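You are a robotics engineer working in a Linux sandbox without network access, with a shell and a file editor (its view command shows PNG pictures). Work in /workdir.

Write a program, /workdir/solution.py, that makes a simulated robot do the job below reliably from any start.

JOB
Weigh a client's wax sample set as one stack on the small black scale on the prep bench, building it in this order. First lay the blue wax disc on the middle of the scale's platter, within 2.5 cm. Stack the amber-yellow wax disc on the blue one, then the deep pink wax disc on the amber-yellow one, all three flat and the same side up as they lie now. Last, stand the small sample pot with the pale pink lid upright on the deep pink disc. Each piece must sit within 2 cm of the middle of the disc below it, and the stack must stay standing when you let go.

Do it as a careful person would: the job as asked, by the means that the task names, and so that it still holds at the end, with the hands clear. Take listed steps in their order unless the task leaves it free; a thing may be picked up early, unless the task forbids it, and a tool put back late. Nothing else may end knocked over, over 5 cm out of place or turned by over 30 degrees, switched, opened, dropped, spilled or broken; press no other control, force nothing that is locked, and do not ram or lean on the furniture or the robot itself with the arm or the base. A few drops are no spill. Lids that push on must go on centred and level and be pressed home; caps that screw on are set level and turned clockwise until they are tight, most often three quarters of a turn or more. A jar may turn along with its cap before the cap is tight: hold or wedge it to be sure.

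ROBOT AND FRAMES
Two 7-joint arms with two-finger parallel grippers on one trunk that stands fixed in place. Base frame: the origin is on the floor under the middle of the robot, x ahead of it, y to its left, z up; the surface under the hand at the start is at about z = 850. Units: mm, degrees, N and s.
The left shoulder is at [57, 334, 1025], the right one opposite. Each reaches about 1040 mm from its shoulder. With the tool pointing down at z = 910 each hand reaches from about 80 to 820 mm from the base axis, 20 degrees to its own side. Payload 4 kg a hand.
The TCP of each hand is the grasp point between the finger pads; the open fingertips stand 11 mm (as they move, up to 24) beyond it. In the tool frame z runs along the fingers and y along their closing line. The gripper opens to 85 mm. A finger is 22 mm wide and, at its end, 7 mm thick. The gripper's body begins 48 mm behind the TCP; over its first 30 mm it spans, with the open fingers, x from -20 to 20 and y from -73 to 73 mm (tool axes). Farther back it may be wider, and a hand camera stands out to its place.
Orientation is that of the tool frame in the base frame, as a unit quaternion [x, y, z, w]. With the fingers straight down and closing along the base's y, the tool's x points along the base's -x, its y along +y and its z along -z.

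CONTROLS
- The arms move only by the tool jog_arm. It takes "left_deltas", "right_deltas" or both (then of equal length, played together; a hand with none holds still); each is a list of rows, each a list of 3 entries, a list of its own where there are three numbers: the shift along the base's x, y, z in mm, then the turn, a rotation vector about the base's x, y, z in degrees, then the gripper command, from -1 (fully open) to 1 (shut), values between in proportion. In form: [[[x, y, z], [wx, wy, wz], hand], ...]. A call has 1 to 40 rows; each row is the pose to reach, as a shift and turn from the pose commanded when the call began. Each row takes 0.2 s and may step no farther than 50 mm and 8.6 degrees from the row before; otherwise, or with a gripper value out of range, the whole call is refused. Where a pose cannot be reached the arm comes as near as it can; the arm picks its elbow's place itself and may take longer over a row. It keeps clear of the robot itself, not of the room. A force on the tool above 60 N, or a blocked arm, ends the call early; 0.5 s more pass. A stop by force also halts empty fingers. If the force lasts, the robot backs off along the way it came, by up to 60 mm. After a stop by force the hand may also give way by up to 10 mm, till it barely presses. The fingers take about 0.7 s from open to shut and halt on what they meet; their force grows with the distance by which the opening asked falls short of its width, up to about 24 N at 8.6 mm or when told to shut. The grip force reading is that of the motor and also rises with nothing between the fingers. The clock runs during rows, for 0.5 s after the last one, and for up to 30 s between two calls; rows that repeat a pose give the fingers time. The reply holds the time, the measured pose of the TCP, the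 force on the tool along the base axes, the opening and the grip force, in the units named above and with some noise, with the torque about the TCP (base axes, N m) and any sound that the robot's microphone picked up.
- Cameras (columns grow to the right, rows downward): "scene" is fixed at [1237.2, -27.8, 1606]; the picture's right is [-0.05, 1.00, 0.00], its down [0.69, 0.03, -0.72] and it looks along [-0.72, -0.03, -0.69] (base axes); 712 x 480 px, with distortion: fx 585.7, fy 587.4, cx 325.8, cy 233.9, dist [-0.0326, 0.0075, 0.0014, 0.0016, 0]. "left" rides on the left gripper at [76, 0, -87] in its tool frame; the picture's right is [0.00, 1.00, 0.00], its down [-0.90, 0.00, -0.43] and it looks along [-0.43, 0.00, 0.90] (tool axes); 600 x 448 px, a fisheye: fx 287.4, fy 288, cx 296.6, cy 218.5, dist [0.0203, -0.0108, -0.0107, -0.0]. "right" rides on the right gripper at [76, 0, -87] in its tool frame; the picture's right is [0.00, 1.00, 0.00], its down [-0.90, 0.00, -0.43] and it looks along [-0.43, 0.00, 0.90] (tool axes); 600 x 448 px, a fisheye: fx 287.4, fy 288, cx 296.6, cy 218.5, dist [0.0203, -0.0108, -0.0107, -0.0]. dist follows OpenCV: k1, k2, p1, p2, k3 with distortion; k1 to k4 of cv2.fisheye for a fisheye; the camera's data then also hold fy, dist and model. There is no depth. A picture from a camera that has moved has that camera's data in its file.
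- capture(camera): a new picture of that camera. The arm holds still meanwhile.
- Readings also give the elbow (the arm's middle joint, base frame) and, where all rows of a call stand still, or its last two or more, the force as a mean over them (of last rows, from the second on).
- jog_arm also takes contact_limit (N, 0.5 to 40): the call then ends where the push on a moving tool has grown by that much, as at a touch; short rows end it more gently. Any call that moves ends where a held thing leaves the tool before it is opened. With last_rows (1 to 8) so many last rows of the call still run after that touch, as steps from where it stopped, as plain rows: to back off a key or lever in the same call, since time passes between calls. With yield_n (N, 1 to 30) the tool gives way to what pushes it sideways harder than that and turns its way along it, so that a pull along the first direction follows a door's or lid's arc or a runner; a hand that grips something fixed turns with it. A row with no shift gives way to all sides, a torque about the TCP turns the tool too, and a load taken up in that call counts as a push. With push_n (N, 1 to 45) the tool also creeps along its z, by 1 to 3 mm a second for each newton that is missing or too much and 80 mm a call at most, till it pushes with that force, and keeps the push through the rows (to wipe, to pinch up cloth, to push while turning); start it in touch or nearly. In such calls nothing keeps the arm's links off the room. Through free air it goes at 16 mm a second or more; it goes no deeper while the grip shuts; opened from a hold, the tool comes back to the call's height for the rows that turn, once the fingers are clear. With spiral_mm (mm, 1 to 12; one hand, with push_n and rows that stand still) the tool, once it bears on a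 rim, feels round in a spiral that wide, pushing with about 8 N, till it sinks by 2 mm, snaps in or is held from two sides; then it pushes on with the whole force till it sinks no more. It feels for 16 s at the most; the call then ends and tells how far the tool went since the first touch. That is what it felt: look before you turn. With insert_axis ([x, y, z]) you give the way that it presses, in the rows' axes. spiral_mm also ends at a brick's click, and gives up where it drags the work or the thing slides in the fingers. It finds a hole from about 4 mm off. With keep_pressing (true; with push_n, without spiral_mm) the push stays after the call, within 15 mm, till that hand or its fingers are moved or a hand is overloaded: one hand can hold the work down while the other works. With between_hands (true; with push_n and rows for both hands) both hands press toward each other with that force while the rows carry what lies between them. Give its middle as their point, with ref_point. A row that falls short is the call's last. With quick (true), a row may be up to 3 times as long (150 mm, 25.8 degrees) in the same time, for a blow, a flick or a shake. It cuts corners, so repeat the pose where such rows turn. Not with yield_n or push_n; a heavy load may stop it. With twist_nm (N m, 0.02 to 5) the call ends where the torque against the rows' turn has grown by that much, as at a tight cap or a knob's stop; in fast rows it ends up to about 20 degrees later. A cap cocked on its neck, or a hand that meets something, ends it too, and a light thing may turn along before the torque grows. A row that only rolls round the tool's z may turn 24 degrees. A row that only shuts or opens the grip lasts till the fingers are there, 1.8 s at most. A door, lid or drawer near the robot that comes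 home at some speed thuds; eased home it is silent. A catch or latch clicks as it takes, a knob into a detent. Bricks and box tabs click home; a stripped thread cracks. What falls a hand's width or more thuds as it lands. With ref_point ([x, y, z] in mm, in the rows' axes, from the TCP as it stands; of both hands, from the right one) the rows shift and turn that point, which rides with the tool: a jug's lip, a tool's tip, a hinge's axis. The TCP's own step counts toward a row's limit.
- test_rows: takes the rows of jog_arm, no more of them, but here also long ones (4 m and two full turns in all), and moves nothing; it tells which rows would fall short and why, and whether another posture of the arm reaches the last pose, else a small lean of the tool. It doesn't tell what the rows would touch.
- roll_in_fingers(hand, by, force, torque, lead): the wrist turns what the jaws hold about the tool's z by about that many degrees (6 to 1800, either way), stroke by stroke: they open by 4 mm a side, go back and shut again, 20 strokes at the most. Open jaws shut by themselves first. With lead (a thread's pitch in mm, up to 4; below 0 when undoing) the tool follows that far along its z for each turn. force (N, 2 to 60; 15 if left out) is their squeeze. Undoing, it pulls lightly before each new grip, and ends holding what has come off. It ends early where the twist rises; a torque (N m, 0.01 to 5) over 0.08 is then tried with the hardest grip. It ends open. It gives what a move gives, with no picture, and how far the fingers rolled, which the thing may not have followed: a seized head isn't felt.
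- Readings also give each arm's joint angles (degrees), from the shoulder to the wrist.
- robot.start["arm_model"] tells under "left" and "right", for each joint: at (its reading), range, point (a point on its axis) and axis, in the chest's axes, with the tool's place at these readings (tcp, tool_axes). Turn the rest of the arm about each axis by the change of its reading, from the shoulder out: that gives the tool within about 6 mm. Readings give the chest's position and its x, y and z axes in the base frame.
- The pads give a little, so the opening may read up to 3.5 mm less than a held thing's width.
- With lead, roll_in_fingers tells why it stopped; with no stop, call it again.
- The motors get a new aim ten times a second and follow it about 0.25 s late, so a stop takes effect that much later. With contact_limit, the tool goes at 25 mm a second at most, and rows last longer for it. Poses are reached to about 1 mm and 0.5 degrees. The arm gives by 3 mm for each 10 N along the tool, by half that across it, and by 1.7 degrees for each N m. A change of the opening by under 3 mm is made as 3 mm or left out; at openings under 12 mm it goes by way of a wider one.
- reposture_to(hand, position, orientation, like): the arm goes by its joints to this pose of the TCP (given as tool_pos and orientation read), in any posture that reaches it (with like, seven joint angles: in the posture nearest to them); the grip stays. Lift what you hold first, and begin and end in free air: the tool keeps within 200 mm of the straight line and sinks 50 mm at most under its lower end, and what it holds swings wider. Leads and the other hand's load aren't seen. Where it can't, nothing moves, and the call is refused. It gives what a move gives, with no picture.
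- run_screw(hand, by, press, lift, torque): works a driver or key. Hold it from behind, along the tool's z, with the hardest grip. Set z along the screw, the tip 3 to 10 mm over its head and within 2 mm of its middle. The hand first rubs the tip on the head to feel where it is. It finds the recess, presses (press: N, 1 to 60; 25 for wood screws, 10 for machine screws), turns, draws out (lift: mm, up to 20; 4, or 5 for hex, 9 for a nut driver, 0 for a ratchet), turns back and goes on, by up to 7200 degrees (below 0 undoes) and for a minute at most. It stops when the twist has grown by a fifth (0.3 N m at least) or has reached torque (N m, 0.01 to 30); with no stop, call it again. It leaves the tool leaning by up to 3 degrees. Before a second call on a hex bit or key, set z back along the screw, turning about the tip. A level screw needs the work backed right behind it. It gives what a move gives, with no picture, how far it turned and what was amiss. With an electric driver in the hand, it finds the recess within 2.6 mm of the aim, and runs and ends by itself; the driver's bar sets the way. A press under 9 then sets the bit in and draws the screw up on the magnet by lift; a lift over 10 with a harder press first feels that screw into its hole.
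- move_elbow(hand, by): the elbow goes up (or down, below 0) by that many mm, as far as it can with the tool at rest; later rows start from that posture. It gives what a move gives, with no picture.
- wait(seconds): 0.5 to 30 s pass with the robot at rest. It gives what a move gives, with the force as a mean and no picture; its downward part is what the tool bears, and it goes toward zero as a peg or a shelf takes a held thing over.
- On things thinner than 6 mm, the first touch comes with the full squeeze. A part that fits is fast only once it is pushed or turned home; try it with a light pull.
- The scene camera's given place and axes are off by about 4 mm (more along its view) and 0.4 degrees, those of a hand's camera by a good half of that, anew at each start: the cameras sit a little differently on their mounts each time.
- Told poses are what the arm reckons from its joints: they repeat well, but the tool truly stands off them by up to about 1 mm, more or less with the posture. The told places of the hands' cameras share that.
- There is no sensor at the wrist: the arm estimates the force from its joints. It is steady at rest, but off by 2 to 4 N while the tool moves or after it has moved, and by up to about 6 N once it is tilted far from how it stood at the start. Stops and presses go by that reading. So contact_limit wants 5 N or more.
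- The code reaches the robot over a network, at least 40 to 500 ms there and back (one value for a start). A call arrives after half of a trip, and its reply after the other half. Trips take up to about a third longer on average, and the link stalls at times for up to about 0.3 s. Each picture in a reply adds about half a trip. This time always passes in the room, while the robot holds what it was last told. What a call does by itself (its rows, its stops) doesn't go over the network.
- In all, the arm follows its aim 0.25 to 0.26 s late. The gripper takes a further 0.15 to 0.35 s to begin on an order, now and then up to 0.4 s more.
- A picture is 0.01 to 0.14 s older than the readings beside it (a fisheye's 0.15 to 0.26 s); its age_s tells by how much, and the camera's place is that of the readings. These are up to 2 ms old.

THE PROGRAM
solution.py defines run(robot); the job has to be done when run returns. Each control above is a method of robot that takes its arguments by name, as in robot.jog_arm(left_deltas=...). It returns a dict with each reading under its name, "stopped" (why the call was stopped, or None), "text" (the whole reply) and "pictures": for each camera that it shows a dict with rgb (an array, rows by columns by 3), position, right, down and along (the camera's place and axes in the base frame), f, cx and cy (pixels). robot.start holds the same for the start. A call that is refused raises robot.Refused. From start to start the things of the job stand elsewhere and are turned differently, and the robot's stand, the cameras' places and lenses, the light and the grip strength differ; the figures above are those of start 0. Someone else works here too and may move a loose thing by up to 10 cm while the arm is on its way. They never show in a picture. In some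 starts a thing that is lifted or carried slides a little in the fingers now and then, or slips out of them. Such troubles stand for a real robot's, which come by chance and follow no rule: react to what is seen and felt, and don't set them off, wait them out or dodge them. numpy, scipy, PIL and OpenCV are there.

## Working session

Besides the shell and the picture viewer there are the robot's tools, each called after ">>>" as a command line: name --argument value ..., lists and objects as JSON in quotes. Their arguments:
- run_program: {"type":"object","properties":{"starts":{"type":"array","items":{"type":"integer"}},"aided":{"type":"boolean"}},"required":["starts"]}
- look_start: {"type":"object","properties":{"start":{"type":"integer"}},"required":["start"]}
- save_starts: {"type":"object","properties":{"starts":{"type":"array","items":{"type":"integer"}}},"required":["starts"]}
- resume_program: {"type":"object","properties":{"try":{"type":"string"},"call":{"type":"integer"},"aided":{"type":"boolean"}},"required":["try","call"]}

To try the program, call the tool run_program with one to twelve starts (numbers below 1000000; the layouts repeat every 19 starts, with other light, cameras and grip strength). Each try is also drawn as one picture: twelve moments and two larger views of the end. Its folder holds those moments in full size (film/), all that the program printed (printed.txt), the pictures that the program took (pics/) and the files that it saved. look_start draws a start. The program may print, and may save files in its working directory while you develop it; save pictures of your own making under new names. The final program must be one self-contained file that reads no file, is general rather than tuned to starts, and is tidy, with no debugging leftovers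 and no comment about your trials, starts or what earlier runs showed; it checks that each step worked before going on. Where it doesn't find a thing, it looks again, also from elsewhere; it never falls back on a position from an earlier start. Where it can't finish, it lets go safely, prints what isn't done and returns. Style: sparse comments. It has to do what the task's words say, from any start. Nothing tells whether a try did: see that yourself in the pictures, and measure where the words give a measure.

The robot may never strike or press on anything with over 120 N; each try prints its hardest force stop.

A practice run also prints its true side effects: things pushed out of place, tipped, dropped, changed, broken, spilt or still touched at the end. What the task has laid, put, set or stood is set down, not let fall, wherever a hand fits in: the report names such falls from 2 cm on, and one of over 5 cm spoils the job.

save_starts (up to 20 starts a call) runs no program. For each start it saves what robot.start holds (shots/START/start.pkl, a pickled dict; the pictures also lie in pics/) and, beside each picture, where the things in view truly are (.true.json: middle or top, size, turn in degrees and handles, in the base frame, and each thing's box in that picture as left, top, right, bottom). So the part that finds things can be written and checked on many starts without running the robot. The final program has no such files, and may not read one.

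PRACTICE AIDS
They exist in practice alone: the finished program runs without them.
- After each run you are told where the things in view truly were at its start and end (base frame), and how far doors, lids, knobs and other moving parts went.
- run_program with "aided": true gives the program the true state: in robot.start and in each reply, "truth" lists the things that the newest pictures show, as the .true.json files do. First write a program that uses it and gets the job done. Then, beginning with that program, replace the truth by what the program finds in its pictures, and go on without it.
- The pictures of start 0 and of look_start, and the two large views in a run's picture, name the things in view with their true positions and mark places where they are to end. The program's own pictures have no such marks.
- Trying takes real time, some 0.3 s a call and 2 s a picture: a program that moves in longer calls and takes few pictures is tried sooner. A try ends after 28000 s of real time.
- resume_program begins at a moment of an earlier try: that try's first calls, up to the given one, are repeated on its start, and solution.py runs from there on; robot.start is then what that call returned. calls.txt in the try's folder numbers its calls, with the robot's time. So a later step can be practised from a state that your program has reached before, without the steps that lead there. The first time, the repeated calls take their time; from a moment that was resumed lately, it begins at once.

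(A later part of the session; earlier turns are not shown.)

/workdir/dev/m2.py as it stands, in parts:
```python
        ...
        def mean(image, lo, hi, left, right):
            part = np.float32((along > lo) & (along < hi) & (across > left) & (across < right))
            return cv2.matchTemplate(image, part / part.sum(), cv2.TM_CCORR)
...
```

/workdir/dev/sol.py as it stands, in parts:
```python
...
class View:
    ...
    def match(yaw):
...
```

```bash
cd /workdir && ls runs/025_start205 && cat dev/wrap.py && wc -l runs/025_start205/trace.txt && tail -n 95 runs/025_start205/trace.txt | cut -c1-190
```

```text
calls.txt
film
film.png
log.pkl
pics
printed.txt
solution.py
trace.txt


import pickle as _pickle
_run = run
class _Tap:
    def __init__(s, robot):
        s.r, s.start, s.Refused, s.log = robot, robot.start, robot.Refused, []
        s.out = open('trace.txt', 'w')
    def __getattr__(s, name):
        def call(**k):
            import traceback
            where = '>'.join(f.name for f in traceback.extract_stack()[:-1] if f.name not in ('run', 'build', 'step', 'jog', '_new_jog', '_run', 'follow', 'move', '<module>', 'view', '_run_module_as_main', '_run_code'))[-60:]
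            try:
                r = getattr(s.r, name)(**k)
            except s.Refused as e:
                print('REFUSED', where, name, e, file=s.out, flush=True); raise
            side = k.get('hand') or k.get('camera') or ('left' if 'left_deltas' in k else 'right')
            if name == 'capture':
                s.log.append(dict(tag=where, cam=side, pic=r['pictures'][side], truth=r.get('truth', []), time=r.get('time_s'), tcp=np.array(r.get(side+'_tool_pos', (0, 0, 0))), rot=r.get(side+'_orientation'), opening=r.get(side+'_opening')))
                print('   PIC', len(s.log)-1, side, where, *[f"{t['name'][:4]}{t['centre']}t{t['tilt']}" for t in r.get('truth', []) if 'tablet' in t['name'] or 'sample pot' in t['name']], file=s.out, flush=True)
            else:
                print(r['time_s'], side[0], where, name if name != 'jog_arm' else len(k[side+'_deltas']), r[side+'_tool_pos'], r[side+'_opening'], r[side+'_grip_force'], r[side+'_ft_force'], [round(a) for a in r[side+'_joint angles']], (r['stopped'] or '')[:90], [l[:150] for l in r['text'].split('\n') if 'sound' in l or 'short' in l] or '', file=s.out, flush=True)
            return r
        return call
def run(robot):
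    tap = _Tap(robot)
    try: _run(tap)
    finally: _pickle.dump(tap.log, open('log.pkl', 'wb'))
151 runs/025_start205/trace.txt
104.8 r put_on_stack>set_down>release>set_jaws 2 [806.4, -172.1, 926.5] 55.1 0.0 [-1.5, 0.0, 0.5] [-3, 52, -30, 62, 31, 42, -12]  
106.8 r put_on_stack>set_down>release>withdraw 7 [749.3, -190.5, 1030.8] 55.1 0.1 [-0.2, 0.2, 1.4] [-7, 39, -34, 66, 26, 50, -9]  
108.2 r locate_piece>look>hover>travel 1 [748.4, -181.2, 1030.6] 85.3 0.0 [0.0, 0.7, 2.3] [-4, 39, -31, 67, 27, 50, -16]  
   PIC 19 right locate_piece>look azul[810.0, -172.0, 890.0]t0 hone[811.0, -170.0, 906.0]t0 rose[534.0, 236.0, 858.0]t0 samp[679.0, -10.0, 859.0]t0
112.1 r locate_piece>leads>overviews>survey>rest>travel 13 [329.8, -399.0, 1119.7] 85.3 0.1 [0.7, -1.4, 0.8] [-42, -5, -25, 97, -2, 87, 17]  
   PIC 20 scene locate_piece>leads>overviews>survey azul[810.0, -172.0, 890.0]t0 hone[811.0, -170.0, 906.0]t0 rose[534.0, 236.0, 858.0]t0 samp[679.0, -10.0, 859.0]t0
117.4 r locate_piece>look>hover>travel 17 [494.4, 179.9, 982.0] 85.3 0.1 [-1.5, -0.7, 1.5] [26, 40, -43, 80, 43, 44, -29]  
   PIC 21 right locate_piece>look azul[810.0, -172.0, 890.0]t0 hone[811.0, -170.0, 906.0]t0 rose[534.0, 236.0, 858.0]t0 samp[679.0, -10.0, 859.0]t0
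119.6 r approach>hover>travel 1 [490.6, 188.9, 980.0] 85.3 0.1 [-0.1, -1.7, 1.2] [27, 40, -42, 79, 43, 44, -30]  
121.0 r approach 4 [529.4, 235.2, 909.9] 55.1 0.0 [-0.3, -0.8, 2.0] [32, 51, -38, 70, 46, 41, -29]  
   PIC 22 right  azul[810.0, -172.0, 890.0]t0 hone[811.0, -170.0, 906.0]t0 rose[534.0, 236.0, 858.0]t0 samp[679.0, -10.0, 859.0]t0
123.5 r pick>lower_round 7 [530.0, 234.0, 874.9] 55.1 0.1 [-1.2, -0.9, 3.1] [32, 54, -37, 73, 49, 37, -32]  
   PIC 23 right pick azul[810.0, -172.0, 890.0]t0 hone[811.0, -170.0, 906.0]t0 rose[534.0, 236.0, 858.0]t0 samp[679.0, -10.0, 859.0]t0
125.8 r pick>close_on>squeeze>set_jaws 2 [530.3, 234.1, 875.8] 40.0 16.8 [-0.5, -1.2, 4.7] [32, 53, -36, 73, 49, 36, -32]  
128.1 r put_on_stack>carry 21 [587.8, 145.7, 907.4] 34.8 0.0 [-0.4, 0.5, 1.8] [23, 48, -37, 77, 47, 37, -32] stopped in row 8 (right hand): the held thing left the tool; the commanded pose i
129.5 r put_on_stack>carry>confirm>squeeze>set_jaws 2 [588.0, 145.7, 907.3] 29.6 0.0 [-0.4, -1.5, 1.4] [23, 48, -37, 77, 47, 37, -32]  
131.0 r let_go>release>set_jaws 2 [588.0, 145.7, 907.3] 55.7 0.1 [-0.5, -1.6, 1.5] [23, 48, -37, 77, 47, 37, -32]  
133.3 r let_go>release>withdraw 8 [532.2, 121.6, 1011.9] 55.7 0.0 [-0.5, 0.3, 1.7] [33, 34, -30, 78, 41, 51, -52]  
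134.6 r locate_piece>look>hover>travel 3 [543.3, 106.4, 983.0] 85.3 0.2 [-0.8, 0.3, 1.3] [18, 36, -40, 84, 40, 40, -30]  
   PIC 24 right locate_piece>look azul[810.0, -172.0, 890.0]t0 hone[811.0, -170.0, 906.0]t0 rose[568.0, 186.0, 858.0]t0 samp[679.0, -10.0, 859.0]t0
135.9 r locate_piece>look>hover>travel 1 [524.7, 137.1, 979.8] 85.3 0.0 [-0.2, -0.2, 0.5] [22, 38, -41, 82, 40, 42, -29]  
   PIC 25 right locate_piece>look azul[810.0, -172.0, 890.0]t0 hone[811.0, -170.0, 906.0]t0 rose[568.0, 186.0, 858.0]t0 samp[679.0, -10.0, 859.0]t0
137.3 r approach>hover>travel 1 [519.5, 143.1, 982.0] 85.3 0.0 [-0.7, -1.5, -0.7] [22, 38, -41, 82, 40, 42, -29]  
138.8 r approach 4 [563.0, 186.7, 908.8] 55.1 0.1 [-0.4, 0.4, 2.4] [28, 49, -36, 74, 44, 38, -29]  
   PIC 26 right  azul[810.0, -172.0, 890.0]t0 hone[811.0, -170.0, 906.0]t0 rose[568.0, 186.0, 858.0]t0 samp[679.0, -10.0, 859.0]t0
141.3 r pick>lower_round 7 [562.4, 184.7, 876.3] 55.1 0.0 [-0.4, -1.1, 3.2] [28, 51, -34, 77, 48, 34, -34]  
   PIC 27 right pick azul[810.0, -172.0, 890.0]t0 hone[811.0, -170.0, 906.0]t0 rose[568.0, 186.0, 858.0]t0 samp[679.0, -10.0, 859.0]t0
143.1 r pick>close_on>squeeze>set_jaws 2 [562.6, 184.6, 876.8] 38.9 13.0 [-0.9, -0.2, 3.4] [28, 51, -34, 77, 48, 34, -34]  
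144.6 r put_on_stack>carry 18 [594.6, 141.2, 904.2] 34.8 0.1 [-0.3, 0.6, 0.7] [23, 48, -35, 77, 45, 36, -30] stopped in row 5 (right hand): the held thing left the tool; the commanded pose i
146.3 r put_on_stack>carry>confirm>squeeze>set_jaws 2 [594.4, 141.3, 904.4] 29.9 0.1 [-0.8, 0.2, 0.6] [23, 48, -36, 76, 45, 37, -30]  
147.9 r let_go>release>set_jaws 2 [594.4, 141.3, 904.3] 54.8 0.0 [-0.8, 0.3, 0.5] [23, 48, -36, 76, 45, 37, -30]  
150.2 r let_go>release>withdraw 8 [539.6, 117.5, 1008.3] 54.8 0.1 [0.9, 1.2, 1.3] [33, 34, -28, 78, 40, 50, -51]  
151.5 r locate_piece>look>hover>travel 3 [549.7, 101.0, 982.3] 84.7 0.1 [-0.5, -0.5, 1.3] [18, 36, -39, 84, 38, 40, -27]  
   PIC 28 right locate_piece>look azul[810.0, -172.0, 890.0]t0 hone[811.0, -170.0, 906.0]t0 rose[564.0, 181.0, 858.0]t0 samp[679.0, -10.0, 859.0]t0
153.0 r locate_piece>look>hover>travel 2 [520.0, 133.1, 980.9] 84.7 0.1 [-1.6, -1.1, 2.4] [23, 36, -39, 84, 39, 41, -29]  
   PIC 29 right locate_piece>look azul[810.0, -172.0, 890.0]t0 hone[811.0, -170.0, 906.0]t0 rose[564.0, 181.0, 858.0]t0 samp[679.0, -10.0, 859.0]t0
155.0 r approach 4 [559.7, 181.3, 909.0] 54.8 0.0 [-0.4, -0.3, 0.8] [28, 48, -34, 76, 42, 37, -29]  
   PIC 30 right  azul[810.0, -172.0, 890.0]t0 hone[811.0, -170.0, 906.0]t0 rose[564.0, 181.0, 858.0]t0 samp[679.0, -10.0, 859.0]t0
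157.3 r pick>lower_round 7 [558.7, 179.4, 875.7] 54.8 0.0 [0.4, 0.2, 1.8] [30, 49, -30, 78, 45, 32, -32]  
   PIC 31 right pick azul[810.0, -172.0, 890.0]t0 hone[811.0, -170.0, 906.0]t0 rose[564.0, 181.0, 858.0]t0 samp[679.0, -10.0, 859.0]t0
159.8 r pick>close_on>squeeze>set_jaws 2 [559.4, 179.2, 876.8] 38.9 12.9 [-0.8, 0.2, 4.5] [30, 49, -30, 78, 45, 32, -32]  
161.4 r put_on_stack>carry 18 [594.2, 135.2, 903.8] 34.5 0.1 [-2.3, 0.8, 0.6] [23, 47, -33, 78, 43, 35, -30] stopped in row 6 (right hand): the held thing left the tool; the commanded pose i
163.1 r put_on_stack>carry>confirm>squeeze>set_jaws 2 [594.4, 135.4, 903.7] 29.3 0.0 [-0.9, -1.2, 0.5] [23, 47, -33, 78, 43, 35, -30]  
164.7 r let_go>release>set_jaws 2 [594.4, 135.4, 903.8] 55.1 0.0 [-0.9, -1.1, 0.4] [23, 47, -33, 78, 43, 35, -30]  
167.0 r let_go>release>withdraw 8 [539.2, 111.5, 1008.9] 55.1 0.1 [-0.3, 1.7, 0.8] [33, 33, -26, 79, 38, 49, -49]  
168.3 r locate_piece>look>hover>travel 3 [549.8, 95.2, 981.1] 85.3 0.0 [0.2, 0.7, 2.0] [19, 35, -36, 86, 35, 38, -26]  
   PIC 32 right locate_piece>look azul[810.0, -172.0, 890.0]t0 hone[811.0, -170.0, 906.0]t0 rose[584.0, 165.0, 858.0]t0 samp[679.0, -10.0, 859.0]t0
169.5 r locate_piece>look>hover>travel 1 [537.2, 119.8, 981.3] 85.3 0.1 [-0.9, -0.9, 0.0] [22, 36, -37, 83, 37, 41, -27]  
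   PIC 33 right locate_piece>look azul[810.0, -172.0, 890.0]t0 hone[811.0, -170.0, 906.0]t0 rose[584.0, 165.0, 858.0]t0 samp[679.0, -10.0, 859.0]t0
171.7 r approach 4 [579.3, 165.5, 908.6] 55.1 0.0 [0.6, -0.3, 0.3] [27, 48, -32, 75, 40, 37, -28]  
   PIC 34 right  azul[810.0, -172.0, 890.0]t0 hone[811.0, -170.0, 906.0]t0 rose[584.0, 165.0, 858.0]t0 samp[679.0, -10.0, 859.0]t0
174.2 r pick>lower_round 7 [580.1, 163.7, 876.8] 55.1 0.0 [-1.5, -0.5, 2.8] [28, 49, -29, 78, 42, 32, -30]  
   PIC 35 right pick azul[810.0, -172.0, 890.0]t0 hone[811.0, -170.0, 906.0]t0 rose[584.0, 165.0, 858.0]t0 samp[679.0, -10.0, 859.0]t0
176.7 r pick>close_on>squeeze>set_jaws 2 [580.2, 163.7, 877.3] 39.1 13.3 [-0.3, 0.1, 3.8] [28, 49, -30, 78, 42, 32, -30]  
178.6 r put_on_stack>carry 16 [616.8, 105.1, 904.0] 33.6 0.1 [-1.1, 0.1, 0.5] [21, 46, -31, 78, 41, 34, -29] stopped in row 6 (right hand): the held thing left the tool; the commanded pose i
179.9 r put_on_stack>carry>confirm>squeeze>set_jaws 2 [616.9, 105.0, 904.1] 28.7 0.1 [-0.7, 0.8, 0.3] [22, 46, -31, 78, 41, 34, -29]  
181.6 r let_go>release>set_jaws 2 [616.9, 104.9, 904.1] 55.7 0.0 [-0.8, 0.8, 0.3] [22, 46, -31, 78, 41, 34, -29]  
183.8 r let_go>release>withdraw 8 [561.3, 81.6, 1009.2] 55.7 0.1 [1.5, -0.6, 0.6] [29, 32, -25, 81, 36, 46, -44]  
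185.2 r locate_piece>look>hover>travel 3 [569.5, 66.8, 981.2] 85.3 0.0 [-1.2, -0.3, 1.9] [17, 34, -34, 86, 33, 38, -25]  
   PIC 36 right locate_piece>look azul[810.0, -172.0, 890.0]t0 hone[811.0, -170.0, 906.0]t0 rose[591.0, 152.0, 858.0]t0 samp[679.0, -10.0, 859.0]t0
186.7 r locate_piece>look>hover>travel 2 [543.9, 108.9, 981.0] 85.3 0.1 [-0.4, -0.1, 1.5] [22, 35, -34, 84, 34, 39, -24]  
   PIC 37 right locate_piece>look azul[810.0, -172.0, 890.0]t0 hone[811.0, -170.0, 906.0]t0 rose[591.0, 152.0, 858.0]t0 samp[679.0, -10.0, 859.0]t0
188.9 r approach 4 [586.8, 151.9, 908.0] 55.1 0.0 [-1.8, -0.1, 1.8] [27, 47, -30, 76, 39, 36, -27]  
   PIC 38 right  azul[810.0, -172.0, 890.0]t0 hone[811.0, -170.0, 906.0]t0 rose[591.0, 152.0, 858.0]t0 samp[679.0, -10.0, 859.0]t0
191.6 r pick>lower_round 7 [586.9, 150.7, 876.9] 55.1 0.0 [-1.2, -0.3, 2.9] [28, 49, -28, 78, 40, 31, -29]  
   PIC 39 right pick azul[810.0, -172.0, 890.0]t0 hone[811.0, -170.0, 906.0]t0 rose[591.0, 152.0, 858.0]t0 samp[679.0, -10.0, 859.0]t0
193.3 r pick>close_on>squeeze>set_jaws 2 [586.8, 150.6, 876.9] 39.1 13.1 [-1.6, -0.5, 2.4] [28, 49, -28, 78, 40, 31, -29]  
195.0 r put_on_stack>carry 16 [605.1, 102.8, 905.8] 35.1 0.2 [-0.6, 1.5, 1.2] [22, 44, -28, 81, 38, 32, -28] stopped in row 5 (right hand): the held thing left the tool; the commanded pose i
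196.4 r put_on_stack>carry>confirm>squeeze>set_jaws 2 [605.2, 102.7, 905.9] 29.9 0.0 [-1.1, 1.1, 1.7] [22, 44, -28, 81, 38, 32, -28]  
198.0 r let_go>release>set_jaws 2 [605.2, 102.7, 905.9] 55.1 0.1 [-0.9, 1.1, 1.7] [22, 44, -28, 81, 38, 32, -28]  
200.2 r let_go>release>withdraw 8 [549.7, 79.3, 1010.5] 55.1 0.0 [-0.1, 0.4, 0.9] [32, 30, -22, 83, 33, 45, -44]  
201.5 r locate_piece>look>hover>travel 3 [558.8, 65.3, 982.5] 85.3 0.0 [-1.3, -0.3, 1.5] [18, 32, -31, 88, 30, 36, -23]  
   PIC 40 right locate_piece>look azul[810.0, -172.0, 890.0]t0 hone[811.0, -170.0, 906.0]t0 rose[590.0, 154.0, 858.0]t0 samp[679.0, -10.0, 859.0]t0
203.0 r locate_piece>look>hover>travel 2 [542.4, 110.0, 980.6] 85.3 0.1 [-0.2, -1.9, 0.4] [24, 35, -31, 84, 31, 38, -22]  
   PIC 41 right locate_piece>look azul[810.0, -172.0, 890.0]t0 hone[811.0, -170.0, 906.0]t0 rose[590.0, 154.0, 858.0]t0 samp[679.0, -10.0, 859.0]t0
204.9 r approach 4 [583.9, 155.0, 908.0] 55.1 0.1 [-0.1, -0.4, 1.9] [28, 46, -28, 76, 36, 34, -25]  
   PIC 42 right  azul[810.0, -172.0, 890.0]t0 hone[811.0, -170.0, 906.0]t0 rose[590.0, 154.0, 858.0]t0 samp[679.0, -10.0, 859.0]t0
207.3 r pick>lower_round 7 [584.9, 153.5, 876.5] 55.1 0.1 [-0.3, 0.9, 2.7] [29, 48, -25, 78, 38, 30, -27]  
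   PIC 43 right pick azul[810.0, -172.0, 890.0]t0 hone[811.0, -170.0, 906.0]t0 rose[590.0, 154.0, 858.0]t0 samp[679.0, -10.0, 859.0]t0
209.7 r pick>close_on>squeeze>set_jaws 2 [585.3, 153.0, 877.2] 38.9 13.7 [0.0, 0.5, 2.2] [29, 48, -25, 78, 38, 30, -27]  
213.7 r put_on_stack>carry 16 [763.1, -39.6, 913.1] 38.9 14.0 [-0.2, -1.3, 0.3] [10, 52, -27, 63, 31, 41, -18]  
   PIC 44 right put_on_stack>check_hold azul[810.0, -172.0, 890.0]t0 hone[811.0, -170.0, 906.0]t0 rose[767.0, -37.0, 894.0]t1 samp[679.0, -10.0, 859.0]t0
215.8 r put_on_stack>carry 6 [762.4, -120.6, 926.4] 33.9 0.1 [-0.6, 0.8, -0.5] [4, 47, -25, 70, 30, 38, -19] stopped in row 6 (right hand): the held thing left the tool; the commanded pose i
217.1 r put_on_stack>carry>confirm>squeeze>set_jaws 2 [762.5, -120.8, 926.5] 29.3 0.1 [-0.4, 0.9, -0.4] [4, 47, -25, 70, 30, 38, -19]  
218.6 r let_go>release>set_jaws 2 [762.5, -120.8, 926.5] 55.1 0.0 [-0.3, 0.8, -0.4] [4, 47, -25, 70, 30, 38, -19]  
220.6 r let_go>release>withdraw 7 [704.9, -138.6, 1031.8] 55.1 0.1 [1.1, 0.4, -0.1] [0, 34, -29, 74, 24, 46, -16]  
222.0 r locate_piece>look>hover>travel 1 [704.5, -134.5, 1013.3] 85.3 0.0 [-0.3, -0.3, 2.0] [0, 35, -29, 76, 25, 44, -17]  
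   PIC 45 right locate_piece>look azul[810.0, -172.0, 890.0]t0 hone[811.0, -170.0, 906.0]t0 rose[776.0, -55.0, 858.0]t180 samp[679.0, -10.0, 859.0]t0
223.8 r locate_piece>look>hover>travel 2 [715.9, -76.2, 981.5] 85.3 0.3 [-1.3, -1.0, 0.0] [7, 40, -27, 73, 28, 42, -18]  
   PIC 46 right locate_piece>look azul[810.0, -172.0, 890.0]t0 hone[811.0, -170.0, 906.0]t0 rose[776.0, -55.0, 858.0]t180 samp[679.0, -10.0, 859.0]t0
225.9 r approach 4 [772.5, -53.6, 908.9] 55.1 0.0 [-1.9, -0.6, 0.8] [10, 52, -26, 62, 31, 41, -18]  
   PIC 47 right  azul[810.0, -172.0, 890.0]t0 hone[811.0, -170.0, 906.0]t0 rose[776.0, -55.0, 858.0]t180 samp[679.0, -10.0, 859.0]t0
227.4 r let_go>release>set_jaws 2 [772.5, -53.4, 908.1] 55.1 0.0 [0.2, -1.0, 1.3] [10, 52, -26, 63, 31, 41, -18]  
229.5 r let_go>release>withdraw 7 [716.7, -75.9, 1013.0] 55.1 0.0 [-0.4, 0.3, 1.0] [6, 39, -29, 69, 26, 47, -16]  
233.1 r rest>travel 14 [330.1, -399.4, 1120.4] 55.1 0.0 [1.3, 1.2, 0.7] [-37, -5, -20, 97, -2, 87, 17]  
```

View /workdir/runs/025_start205/film.png

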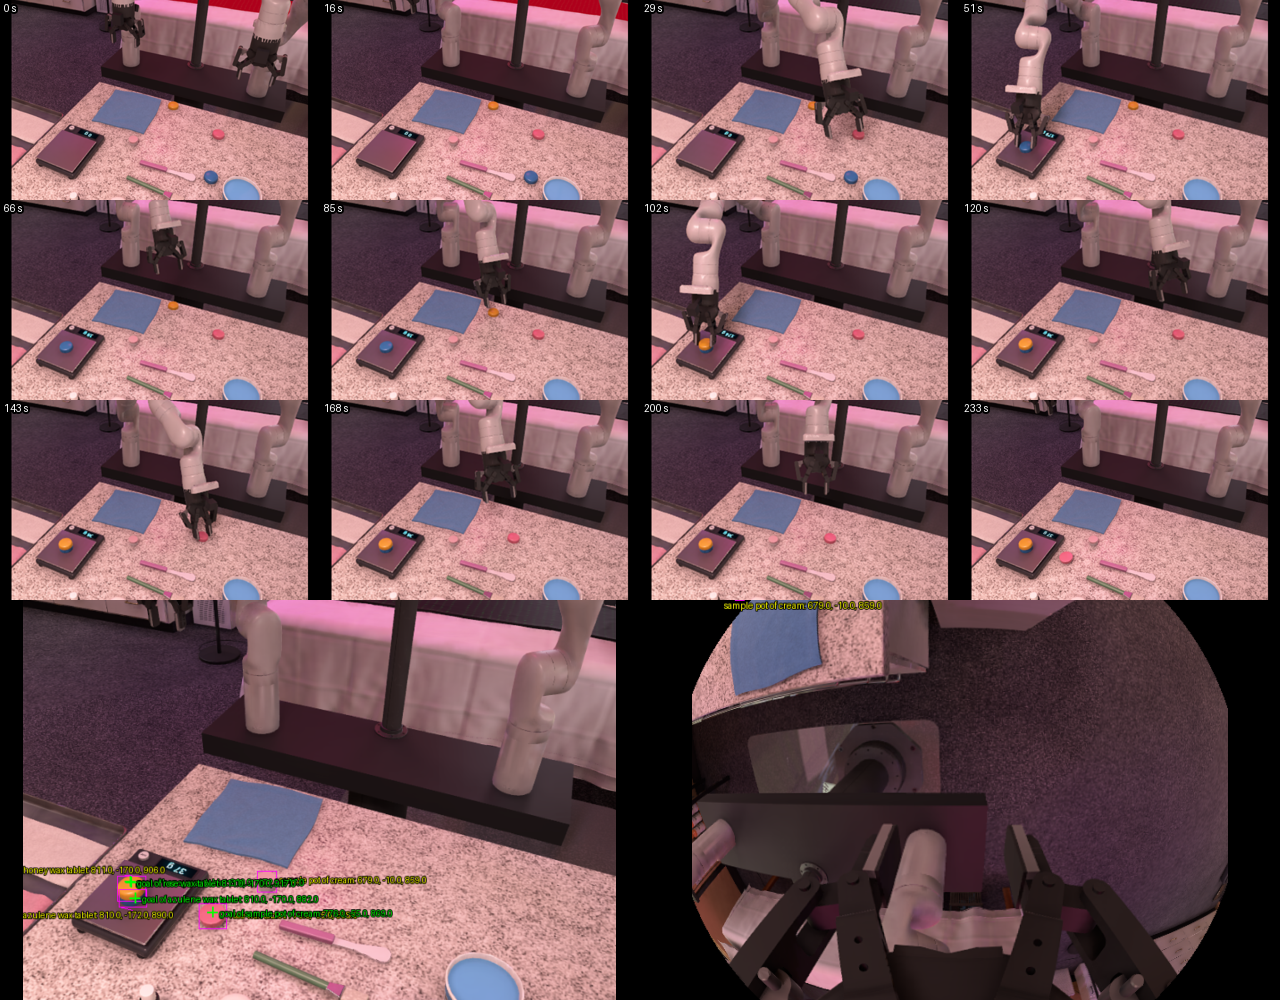

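```bash
cd /workdir && cat dev/slips.py; ls runs | sed 's/_start.*//' | sort | uniq -c | tr '\n' ' '; echo; grep -h "close_on" runs/025_start205/trace.txt | cut -c1-110 | head -5; ls dev
```

```text
import glob,re,sys,numpy as np
keys=['azul','hone','rose','samp']
def pos(l): return {k:(np.array(eval(v)),float(t)) for k,v,t in re.findall(r'(azul|hone|rose|samp)(\[[^\]]*\])t(\d+)',l)}
rows=[];n=0
for f in sorted(glob.glob('runs/'+sys.argv[1]+'/trace.txt')):
    if re.search(r'runs/(016|017)',f): continue
    L=open(f).read().split('\n'); n+=1
    for i,l in enumerate(L):
        if 'held thing left' in l:
            tcp=np.array(eval(re.search(r'\[[^\]]*\]',l).group()))
            b=[pos(x) for x in L[:i] if 'PIC' in x and 'pick' in x]
            a=[pos(x) for x in L[i:] if 'PIC' in x]
            prev=[x for x in L[:i] if 'PIC' not in x and 'set_jaws' in x][-1]
            t0=float(prev.split()[0]); p0=np.array(eval(re.search(r'\[[^\]]*\]',prev).group()))
            if not b or not b[-1]: continue
            k=min(b[-1],key=lambda k:np.linalg.norm(b[-1][k][0][:2]-p0[:2]))
            aft=[x[k] for x in a if k in x]
            if not aft: continue
            print(f.split('/')[1],k,l.split()[2][-22:],'t %.1f'%(float(l.split()[0])-t0),'went %3.0f'%np.linalg.norm(tcp[:2]-p0[:2]),'up %2.0f'%(tcp[2]-p0[2]),'landed',(aft[0][0]-tcp)[:2].round(),'z',aft[0][0][2],'tilt',aft[0][1])
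print(n,'runs')
      1 002       1 003       3 006       1 007       5 008       1 009       5 010       1 011       1 012       1 013       3 014      12 015       2 016       6 017      12 018       4 019       4 020       4 021       4 022       1 023       1 024      12 025 
37.7 r pick>close_on>squeeze>set_jaws 2 [706.7, 251.5, 874.9] 40.9 34.5 [-0.9, 0.3, 1.5] [41, 67, -16, 39, 36,
73.7 r pick>close_on>squeeze>set_jaws 2 [448.0, 47.2, 876.2] 40.0 35.3 [-0.6, -1.5, 4.6] [31, 30, -18, 115, 54
88.8 r pick>close_on>squeeze>set_jaws 2 [485.3, 59.3, 876.7] 39.7 35.2 [-1.2, 0.5, 3.5] [28, 33, -19, 108, 44,
125.8 r pick>close_on>squeeze>set_jaws 2 [530.3, 234.1, 875.8] 40.0 16.8 [-0.5, -1.2, 4.7] [32, 53, -36, 73, 4
143.1 r pick>close_on>squeeze>set_jaws 2 [562.6, 184.6, 876.8] 38.9 13.0 [-0.9, -0.2, 3.4] [28, 51, -34, 77, 4
a.png
aided0.py
b.png
c14.py
data.py
h.png
m0.png
m1.png
m1.py
m2.png
m2.py
m3.png
m3.py
m4.py
m5.py
mk.sh
mont.py
o.png
part1.py
part1_old.py
part1_v18.py
part2.py
part2_v18.py
slips.py
sol.py
summ.py
t1.py
t10.py
t11.py
t12.py
t13.py
t14.py
t15.py
t16.py
t17.py
t18.py
t19.py
t2.py
t3.py
t4.py
t5.py
t6.py
t7.py
t8.py
t9.py
v.png
v0.py
wrap.py
x_grip.py
x_inject.py
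x_lay.py
x_slip.py
x_slip2.py
```

```bash
cd /workdir && cat dev/x_grip.py; cat > dev/slipforce.py <<'E'
import glob,re,sys,numpy as np,collections
def pos(l): return {k:np.array(eval(v)) for k,v,t in re.findall(r'(azul|hone|rose|samp)(\[[^\]]*\])t(\d+)',l)}
rows=[]
for f in sorted(glob.glob('runs/*/trace.txt')):
    run=f.split('/')[1]
    if run[:3] not in sys.argv[1].split(','): continue
    L=open(f).read().split('\n'); last={}; cur=None
    for l in L:
        if 'PIC' in l: last.update(pos(l)); continue
        m=re.match(r'([\d.]+) (\w) (\S*) (\S+) (\[[^\]]*\]) ([\d.]+) ([\d.-]+) ',l)
        if not m: continue
        t,tag,p,op,F=float(m[1]),m[3],np.array(eval(m[5])),float(m[6]),float(m[7])
        if 'squeeze' in tag and 'confirm' not in tag and F>2 and last:
            k=min(last,key=lambda k:np.linalg.norm(last[k][:2]-p[:2]))
            if cur and cur['open']: cur['F']=F
            else: cur=dict(run=run,k=k,F=F,op=op,t0=t,slip=False,open=True,t1=t,z=p[2]); rows.append(cur)
        elif cur and cur['open']:
            cur['t1']=t
            if 'held thing left' in l: cur['slip']=True; cur['open']=False
            elif 'release' in tag: cur['open']=False
for k in ('azul','hone','samp','rose'):
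    R=[r for r in rows if r['k']==k]
    for lo,hi in ((0,15),(15,18),(18,21),(21,26),(26,35),(35,45),(45,99)):
        S=[r for r in R if lo<=r['F']<hi]
        if S: print(k,lo,hi,'grips',len(S),'slips',sum(r['slip'] for r in S),'when',sorted(round(r['t1']-r['t0']) for r in S if r['slip']))
by=collections.defaultdict(list)
for r in rows: by[r['run']].append(r)
if len(sys.argv)>2:
  for run,R in by.items(): print(run,' '.join(f"{r['k'][0]}{r['F']:.0f}{'!' if r['slip'] else ''}" for r in R))
E
python3 dev/slipforce.py 006,007,008,009,010,011,012,013,014,015,018,025 v
```

```text
def _run(robot):
    job = Job(robot)
    for arm in job.arms:
        arm.bite = 4
        arm.unfold()
    job.locate_scale()
    job.survey()
    A, B = np.array([520., 60.]), np.array([600., -130.])
    for n in range(27):
        bite = (4.2, 7.0, 14.0)[n % 3]
        job.right.bite = bite
        try:
            place, view = job.locate_piece()
            job.lead = place
            job.chart(view, place)
            job.pick(place, job.choose_grip(place))
            o = [job.right.opening]
            try:
                for leg in range(3):
                    here = job.held_place()[:2]
                    job.carry(A if span(here, A) > span(here, B) else B, direct=True)
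                    o.append(job.right.opening)
                    if o[-1] < o[0] - 2: break
                print(bite, o, round(job.check_hold()[1], 1))
                job.set_down(BENCH)
            except Setback as e:
                print(bite, o, 'OUT', e)
                job.let_go()
        except Setback as e:
            job.let_go()
azul 15 18 grips 4 slips 1 when [2]
azul 18 21 grips 9 slips 0 when []
azul 21 26 grips 6 slips 0 when []
azul 26 35 grips 12 slips 0 when []
azul 35 45 grips 10 slips 1 when [1]
azul 45 99 grips 1 slips 0 when []
hone 15 18 grips 6 slips 1 when [2]
hone 18 21 grips 9 slips 1 when [2]
hone 21 26 grips 8 slips 3 when [3, 3, 3]
hone 26 35 grips 15 slips 4 when [2, 4, 4, 8]
hone 35 45 grips 12 slips 1 when [2]
samp 15 18 grips 4 slips 0 when []
samp 18 21 grips 3 slips 0 when []
samp 21 26 grips 10 slips 0 when []
samp 26 35 grips 13 slips 2 when [2, 4]
samp 35 45 grips 13 slips 2 when [3, 5]
rose 0 15 grips 18 slips 9 when [2, 2, 2, 2, 3, 3, 3, 6, 8]
rose 15 18 grips 20 slips 6 when [2, 2, 3, 3, 5, 5]
rose 18 21 grips 13 slips 3 when [2, 3, 4]
rose 21 26 grips 8 slips 2 when [2, 5]
014_start12 a18 h19 h19 r16 s18
014_start16 a16 h17! h17 r21 s23
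014_start9 a22 h22 r22 s23
015_start1 a24 h24 r24 s24
015_start10 a18 h18 r20 s21
015_start11 a19 h19! h20 r12! r15 s19
015_start13 a17 h17 r17 s17
015_start14 a18 h18 r14 s22
015_start15 a21 h17 r12 s18
015_start17 a17 h18 r13 s17
015_start3 a17! a20 h24 r17 s23
015_start4 a28 h28 r26 s27
015_start6 a18 h19 r15 s23
015_start7 a20 h20 r16 s20
015_start8 a20 h16 r8! r7 s16
018_start100 a30 h30 r17 s30
018_start101 a29 a28 h29 r17 s29
018_start102 a25 h25 r22 s25
018_start103 a28 h28 r16! r16 s28! s28! s28
018_start104 a22 h22! h21! h22 r21 r21 s22
018_start105 a39 h39 r16! r14 s39!
018_start106 a32 h31! h32 r15 s32
018_start107 a34 h34! h34 r19! r20 r20 s34
018_start108 a29 h28 r17 s29
018_start109 a39 h39 r18 s38
018_start110 a42 h41 r12 s41
018_start111 a20 h21 r20 s21
025_start105 a39 h39 r15 s39! s38 s39
025_start200 a34 h35 r19! r17! r18 s35
025_start201 a29 h28 r17 s28
025_start202 a38 h39 r15! r19! s39
025_start203 a42 h42 r15! r17 s42
025_start204 a26 h26! h26! h26 r15 s26
025_start205 a34 h35! h35 r17! r13! r13! r13! r13! r14!
025_start206 a45 h45 r21 s45
025_start207 a36! a36 h36 r22! r21! r19 s36 s36
025_start208 a38 h38 r22 s38
025_start209 a40 h41 r13 s42
025_start210 a30 h30! h30 r17! r17! r17 s30
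```

```bash
cd /workdir && cat dev/x_slip2.py; cat >> dev/slipforce.py <<'E'
print()
for k in ('azul','hone','rose'):
    R=[r for r in rows if r['k']==k]
    for lo,hi in ((30,38.5),(38.5,39.2),(39.2,39.9),(39.9,40.6),(40.6,44)):
        S=[r for r in R if lo<=r['op']<hi]
        if S: print(k,'opening',lo,hi,'grips',len(S),'slips',sum(r['slip'] for r in S),'z %.1f'%np.mean([r['z'] for r in S]),'F %.0f'%np.mean([r['F'] for r in S]))
E
python3 dev/slipforce.py 015,018,025 | sed -n '/opening/p'; echo; for r in 016 017 019 020 021 022 023 024; do echo == $r; python3 dev/slipforce.py $r v | grep -v grips | cut -c1-260; done; python3 - <<'E'
import json,glob
f=sorted(glob.glob('/workdir/shots/0/pics/*scene*.true.json'))[0]
d=json.load(open(f))
d=d if isinstance(d,list) else d.get('things',d)
for t in d:
    if 'tablet' in t['name'] or 'sample pot' in t['name']: print(t)
E
```

```text
def _shuttle(job):
    room = ndimage.distance_transform_edt(job.bare & (job.heights <= BENCH)) * CELL
    d = span(GRID, job.right.shoulder)
    ok = (room > 46) & (d < 790) & (d > 500) & (GRID[..., 0] < 720)
    spots = GRID[ok]; job.carry(spots[span(spots, job.held_place()).argmax()])
    job.set_down(BENCH); job.out.append('.')
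Job.put_on_stack = _shuttle
def _run(robot):
    job = Job(robot)
    for arm in job.arms: arm.unfold()
    job.locate_scale()
    x = int([t for t in robot.start['truth'] if 'azul' in t['name']][0]['centre'][0])
    n = {610: 0, 613: 1, 521: 2}.get(x, 1)
    key = ('azul', 'honey', 'rose')[n]
    job.stack = [np.r_[job.scale.middle, PLATTER + 16 * i] for i in range(n)]
    job.out = out = [key]
    for k in range(50):
        try:
            job.step()
        except (Setback, robot.Refused) as e:
            arm = job.arm
            job.let_go()
            out.append('%d' % [t for t in arm.reading['truth'] if key in t['name']][0]['tilt'] if 'slipped' in str(e) else '[%s]' % str(e)[:18])
        except Stuck as e:
            out.append('stuck %s' % e); break
    print(' '.join(out).replace('. ', '.'))
azul opening 38.5 39.2 grips 4 slips 0 z 877.0 F 22
azul opening 39.2 39.9 grips 16 slips 1 z 876.7 F 28
azul opening 39.9 40.6 grips 14 slips 1 z 876.4 F 30
azul opening 40.6 44 grips 5 slips 0 z 875.9 F 32
hone opening 38.5 39.2 grips 2 slips 0 z 876.6 F 20
hone opening 39.2 39.9 grips 19 slips 4 z 876.8 F 29
hone opening 39.9 40.6 grips 20 slips 5 z 876.4 F 30
hone opening 40.6 44 grips 4 slips 0 z 875.8 F 24
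rose opening 30 38.5 grips 2 slips 1 z 877.3 F 7
rose opening 38.5 39.2 grips 13 slips 8 z 877.0 F 16
rose opening 39.2 39.9 grips 23 slips 5 z 877.9 F 17
rose opening 39.9 40.6 grips 17 slips 6 z 876.1 F 18
rose opening 40.6 44 grips 1 slips 0 z 874.0 F 21

== 016
016_start11 a18! a21 a32 a18 a30 a34 a19 a19 a32 a17! a19! a18 a18 a20 a33 a19 a20 a33 a18 a29 a33 a19 a20 a32! a19 a19 a32
016_start16 a20 a42! a43 a17! a42 a43 a20 a42 a43! a24 a33 a42 a20! a41 a43 a20 a41 a43! a20! a33! a43 a23 a34 a43 a27 a33 a43!

== 017
017_start1 a25 a25 h24 h25 r19 s25 s25
017_start13 a28 h29 r17 r17 s29
017_start3 a44 h44 r20 r18! r14 s44 s43
017_start4 a28 h28 h28 r22 s28
017_start6 a40 a40 h40 h40 r14 r19 s40 s41
017_start7 a35 h34 h34 r16! r20 r20 s34! s34

== 019
019_start112 s25 s25 s25 s25 s25 s24 s25 s24 s25 s25
019_start113 s22 s22 s22 s22 s22 s22 s22 s22 s22
019_start114 s28 s28 s28 s28 s28 s28 s27 s28
019_start115 s35 s34 s35 s35 s35 s34 s35 s35 s35 s35

== 020
020_start103 s28 s16 s28 s17 s28 s18 s28! s18 s28 s16! s28 s18 s28 s18! s28 s18 s28! s18!
020_start105 s39 s18! s39 s17 s39! s17! s39 s18 s39 s17 s38 s18!
020_start107 s34 s18 s34! s19 s34 s18! s34 s18 s34 s18 s34 s18 s34 s19 s34 s18 s34 s18 s34 s19 s34 s19 s34 s18 s34 s18 s34! s19 s33 s18 s34 s18
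020_start16 s43! s17 s43 s17 s43 s17! s42

== 021
021_start103 s28 s28 s28 s28 s28 s28! s28 s28 s28 s28 s28 s28 s28 s28 s28! s28 s28 s28 s28! s27 s28 s28 s28 s28 s28 s28! s28 s28 s28 s28! s28 s28 s28 s28 s28 s28 s28! s28 s28 s27 s28! s28 s27
021_start104 s22 s22 s22 s21 s22 s22 s22 s22 s22 s22 s22! s22 s22 s22 s22! s22 s21 s22! s22 s22! s22 s22 s22 s22 s21 s22 s22 s22 s22 s22 s22! s22 s22 s22 s22 s22 s22 s22 s22 s21 s22! s22 s22
021_start105 s39! s39 s38 s39 s38 s39 s39 s39 s39! s39 s40 s39 s39 s38! s39 s39 s38 s39 s39!
021_start16 s42 s42 s43! s43 s43 s43 s42! s43 s42 s43! s43 s43 s43 s42 s42 s43 s43 s43 s43 s43 s43 s43 s43 s43! s43 s43 s43 s43 s43 s43 s43! s43 s43! s43! s43 s43 s43! s43 s43 s43 s42! s42

== 022
022_start103 a28 a28 a28! a27 a27 a28 a28 a28 a28! a28 a28 a28! a28! a28! a27 a28! a28 a28! a28 a28 a28 a27! a28 a28 a28 a28 a28! a27! a27 a28 a27 a28 a28! a28! a28! a28 a28! a28! a28 a27 a27 a27! a28! a28! a28! a28! a27 a27! a28 a28
022_start105 h39 h38 h39 h39 h38! h39! h39! h38 h39 h39! h38 h38 h39 h38 h38! h39 h39 h39 h39! h39! h39 h39! h39 h39! h39 h39! h38! h39 h39! h39 h39 h39 h39 h38! h39 h39 h38 h39! h39 h38 h39 h39 h38 h39! h39 h39 h39! h39 h39! h39!
022_start11 h32 h33 h33 h32! h33 h33 h33 h33 h33! h33! h32 h33! h33 h33 h33! h33 h33 h33 h32 h33! h32 h33! h34! h33! h33! h33 h33! h33 h32 h32 h33 h33 h33! h33! h32 h33! h33 h32! h33 h33 h34 h33 h33 h33! h33! h33 h33! h33 h33!
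022_start16 r18! r22 r14! r16! r22! r22! r11 r10! r6 r11 r11! r22 r4 r21 r21! r21 r20! r21 r22 r10 r11 r17 r15! r16 r15! r19! r15 r11! r8! r10! r10 r10! r11 r10! r10 r10 r11! r6! r10! r6 r3 r21 r20! r14 r20 r17 r21 r19!

== 023

== 024

{'name': 'azulene wax tablet', 'centre': [522.0, 136.0, 858.0], 'size': [41.0, 41.0, 16.0], 'yaw': -109.0, 'tilt': 0, 'foot_top_z': [850.0, 866.0], 'box': [426, 252, 450, 272]}
{'name': 'honey wax tablet', 'centre': [529.0, 38.0, 858.0], 'size': [41.0, 41.0, 16.0], 'yaw': -104.0, 'tilt': 0, 'foot_top_z': [850.0, 866.0], 'box': [371, 253, 395, 273]}
{'name': 'rose wax tablet', 'centre': [439.0, 129.0, 858.0], 'size': [41.0, 41.0, 16.0], 'yaw': -6.0, 'tilt': 0, 'foot_top_z': [850.0, 866.0], 'box': [420, 220, 442, 239]}
{'name': 'sample pot of cream', 'centre': [622.0, 188.0, 859.0], 'size': [31.0, 31.0, 19.0], 'yaw': -109.0, 'tilt': 0, 'foot_top_z': [850.0, 869.0], 'box': [466, 295, 486, 317]}
```

```bash
cd /workdir && python3 - <<'E'
import pickle
s=pickle.load(open('shots/0/start.pkl','rb'))
m=s['arm_model']['right']
print(m['range'],m['at'],m['axis'][6])
print(s['arm_model']['left']['at'])
E
cat dev/x_slip.py; grep -n "" runs/025_start205/calls.txt | tail -14 | cut -c1-120; cat dev/mont.py | head -30
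```

```text
[[-175.0, 175.0], [-126.0, 126.0], [-175.0, 175.0], [2.0, 145.0], [-175.0, 175.0], [-117.0, 117.0], [-175.0, 175.0]] [4.19, 16.37, -30.53, 73.11, 8.22, 92.73, 146.71] [0.0012, 0.0004, 1.0]
[-34.86, 25.48, -65.03, 83.78, 22.96, 85.2, 150.24]

_V = ['A']
_VARIANTS = 'ACEZ'
_offset = grip_offset
def grip_offset(piece, yaw, lean):
    o = _offset(piece, yaw, lean)
    return o + np.r_[{'C': 3.0, 'E': -3.0}.get(_V[0], 0) * heading(yaw), 0]
def _pot(arm):
    return [t for t in arm.reading['truth'] if 'sample pot' in t['name']][0]
def _shuttle(job):
    room = ndimage.distance_transform_edt(job.bare & (job.heights <= BENCH)) * CELL
    d = span(GRID, job.right.shoulder)
    ok = (room > 44) & (d < (690 if job.arm.lean < 20 else 790)) & (d > 500) & (GRID[..., 0] < 720)
    spots = GRID[ok]; job.carry(spots[span(spots, job.held_place()).argmax()])
    job.set_down(BENCH); job.out.append('.')
Job.put_on_stack = _shuttle
_grips, _tip = Job.grips, Job.tip_pot
def _new_grips(self, place, leans=LEANS, lid_yaw=None):
    got = list(_grips(self, place, (0,))) if _V[0] == 'Z' and leans is LEANS else []
    got = [g for g in got if g.arm is self.right]
    import sys
    return got if got and sys._getframe(1).f_code.co_name == 'step' else _grips(self, place, leans, lid_yaw)
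Job.grips = _new_grips
def _new_tip(self, *a):
    _V[0] = 't'; t0 = _pot(self.arm or self.right)['tilt']; _tip(self, *a); self.out.append('(%d>%d)' % (t0, max(self.arms, key=lambda a: a.reading['time_s']).reading and _pot(max(self.arms, key=lambda a: a.reading['time_s']))['tilt']))
Job.tip_pot = _new_tip
def _run(robot):
    import builtins
    job = Job(robot)
    for arm in job.arms: arm.unfold()
    job.locate_scale()
    job.stack = [np.r_[job.scale.middle, PLATTER + 16 * i] for i in range(3)]
    job.out = out = []
    say = builtins.print
    globals()['print'] = lambda *a, **k: say(*a, **k) if 'file' in k else None
    for k in range(44):
        try:
            _V[0] = _VARIANTS[k % len(_VARIANTS)]
            job.step()
        except (Setback, robot.Refused) as e:
            arm = job.arm; lean = arm.lean if arm else -1
            job.let_go()
            out.append('%s%d:%d' % (_V[0], lean, _pot(arm)['tilt']) if 'slipped' in str(e) else '[%s]' % str(e)[:18])
        except Stuck as e:
            out.append('stuck %s' % e); break
    say(' '.join(out).replace('. ', '.'))
138:138 213.9 s capture
139:139 215.8 s jog_arm
140:140 217.1 s jog_arm
141:141 218.6 s jog_arm
142:142 220.6 s jog_arm
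143:143 222.0 s jog_arm
144:144 222.2 s capture
145:145 223.8 s jog_arm
146:146 224.1 s capture
147:147 225.9 s jog_arm
148:148 226.2 s capture
149:149 227.4 s jog_arm
150:150 229.5 s jog_arm
151:151 233.1 s jog_arm
import sys,cv2,glob,numpy as np,os
def mont(files,out,cols=3,scale=1.0):
    ims=[]
    for f in files:
        im=cv2.imread(f); im=cv2.resize(im,(int(600*scale),int(448*scale)),interpolation=cv2.INTER_AREA)
        cv2.putText(im,'/'.join(f.split('/')[-3::2]),(3,14),0,0.45,(0,255,0),1); ims.append(im)
    while len(ims)%cols: ims.append(np.zeros_like(ims[0]))
    cv2.imwrite(out,np.vstack([np.hstack(ims[i:i+cols]) for i in range(0,len(ims),cols)]))
if __name__=='__main__':
    mont(sys.argv[4:],sys.argv[1],int(sys.argv[2]),float(sys.argv[3]))
```

```bash
cd /workdir && python3 - <<'E'
import pickle,cv2,numpy as np
L=pickle.load(open('runs/025_start205/log.pkl','rb'))
ims=[]
for i in (42,44,46,47):
    im=np.asarray(L[i]['pic']['rgb'])[120:400,150:450]
    ims.append(cv2.resize(im,None,fx=1.3,fy=1.3))
cv2.imwrite('dev/v.png',np.hstack(ims)[...,::-1])
E
```

```text
(no output)
```

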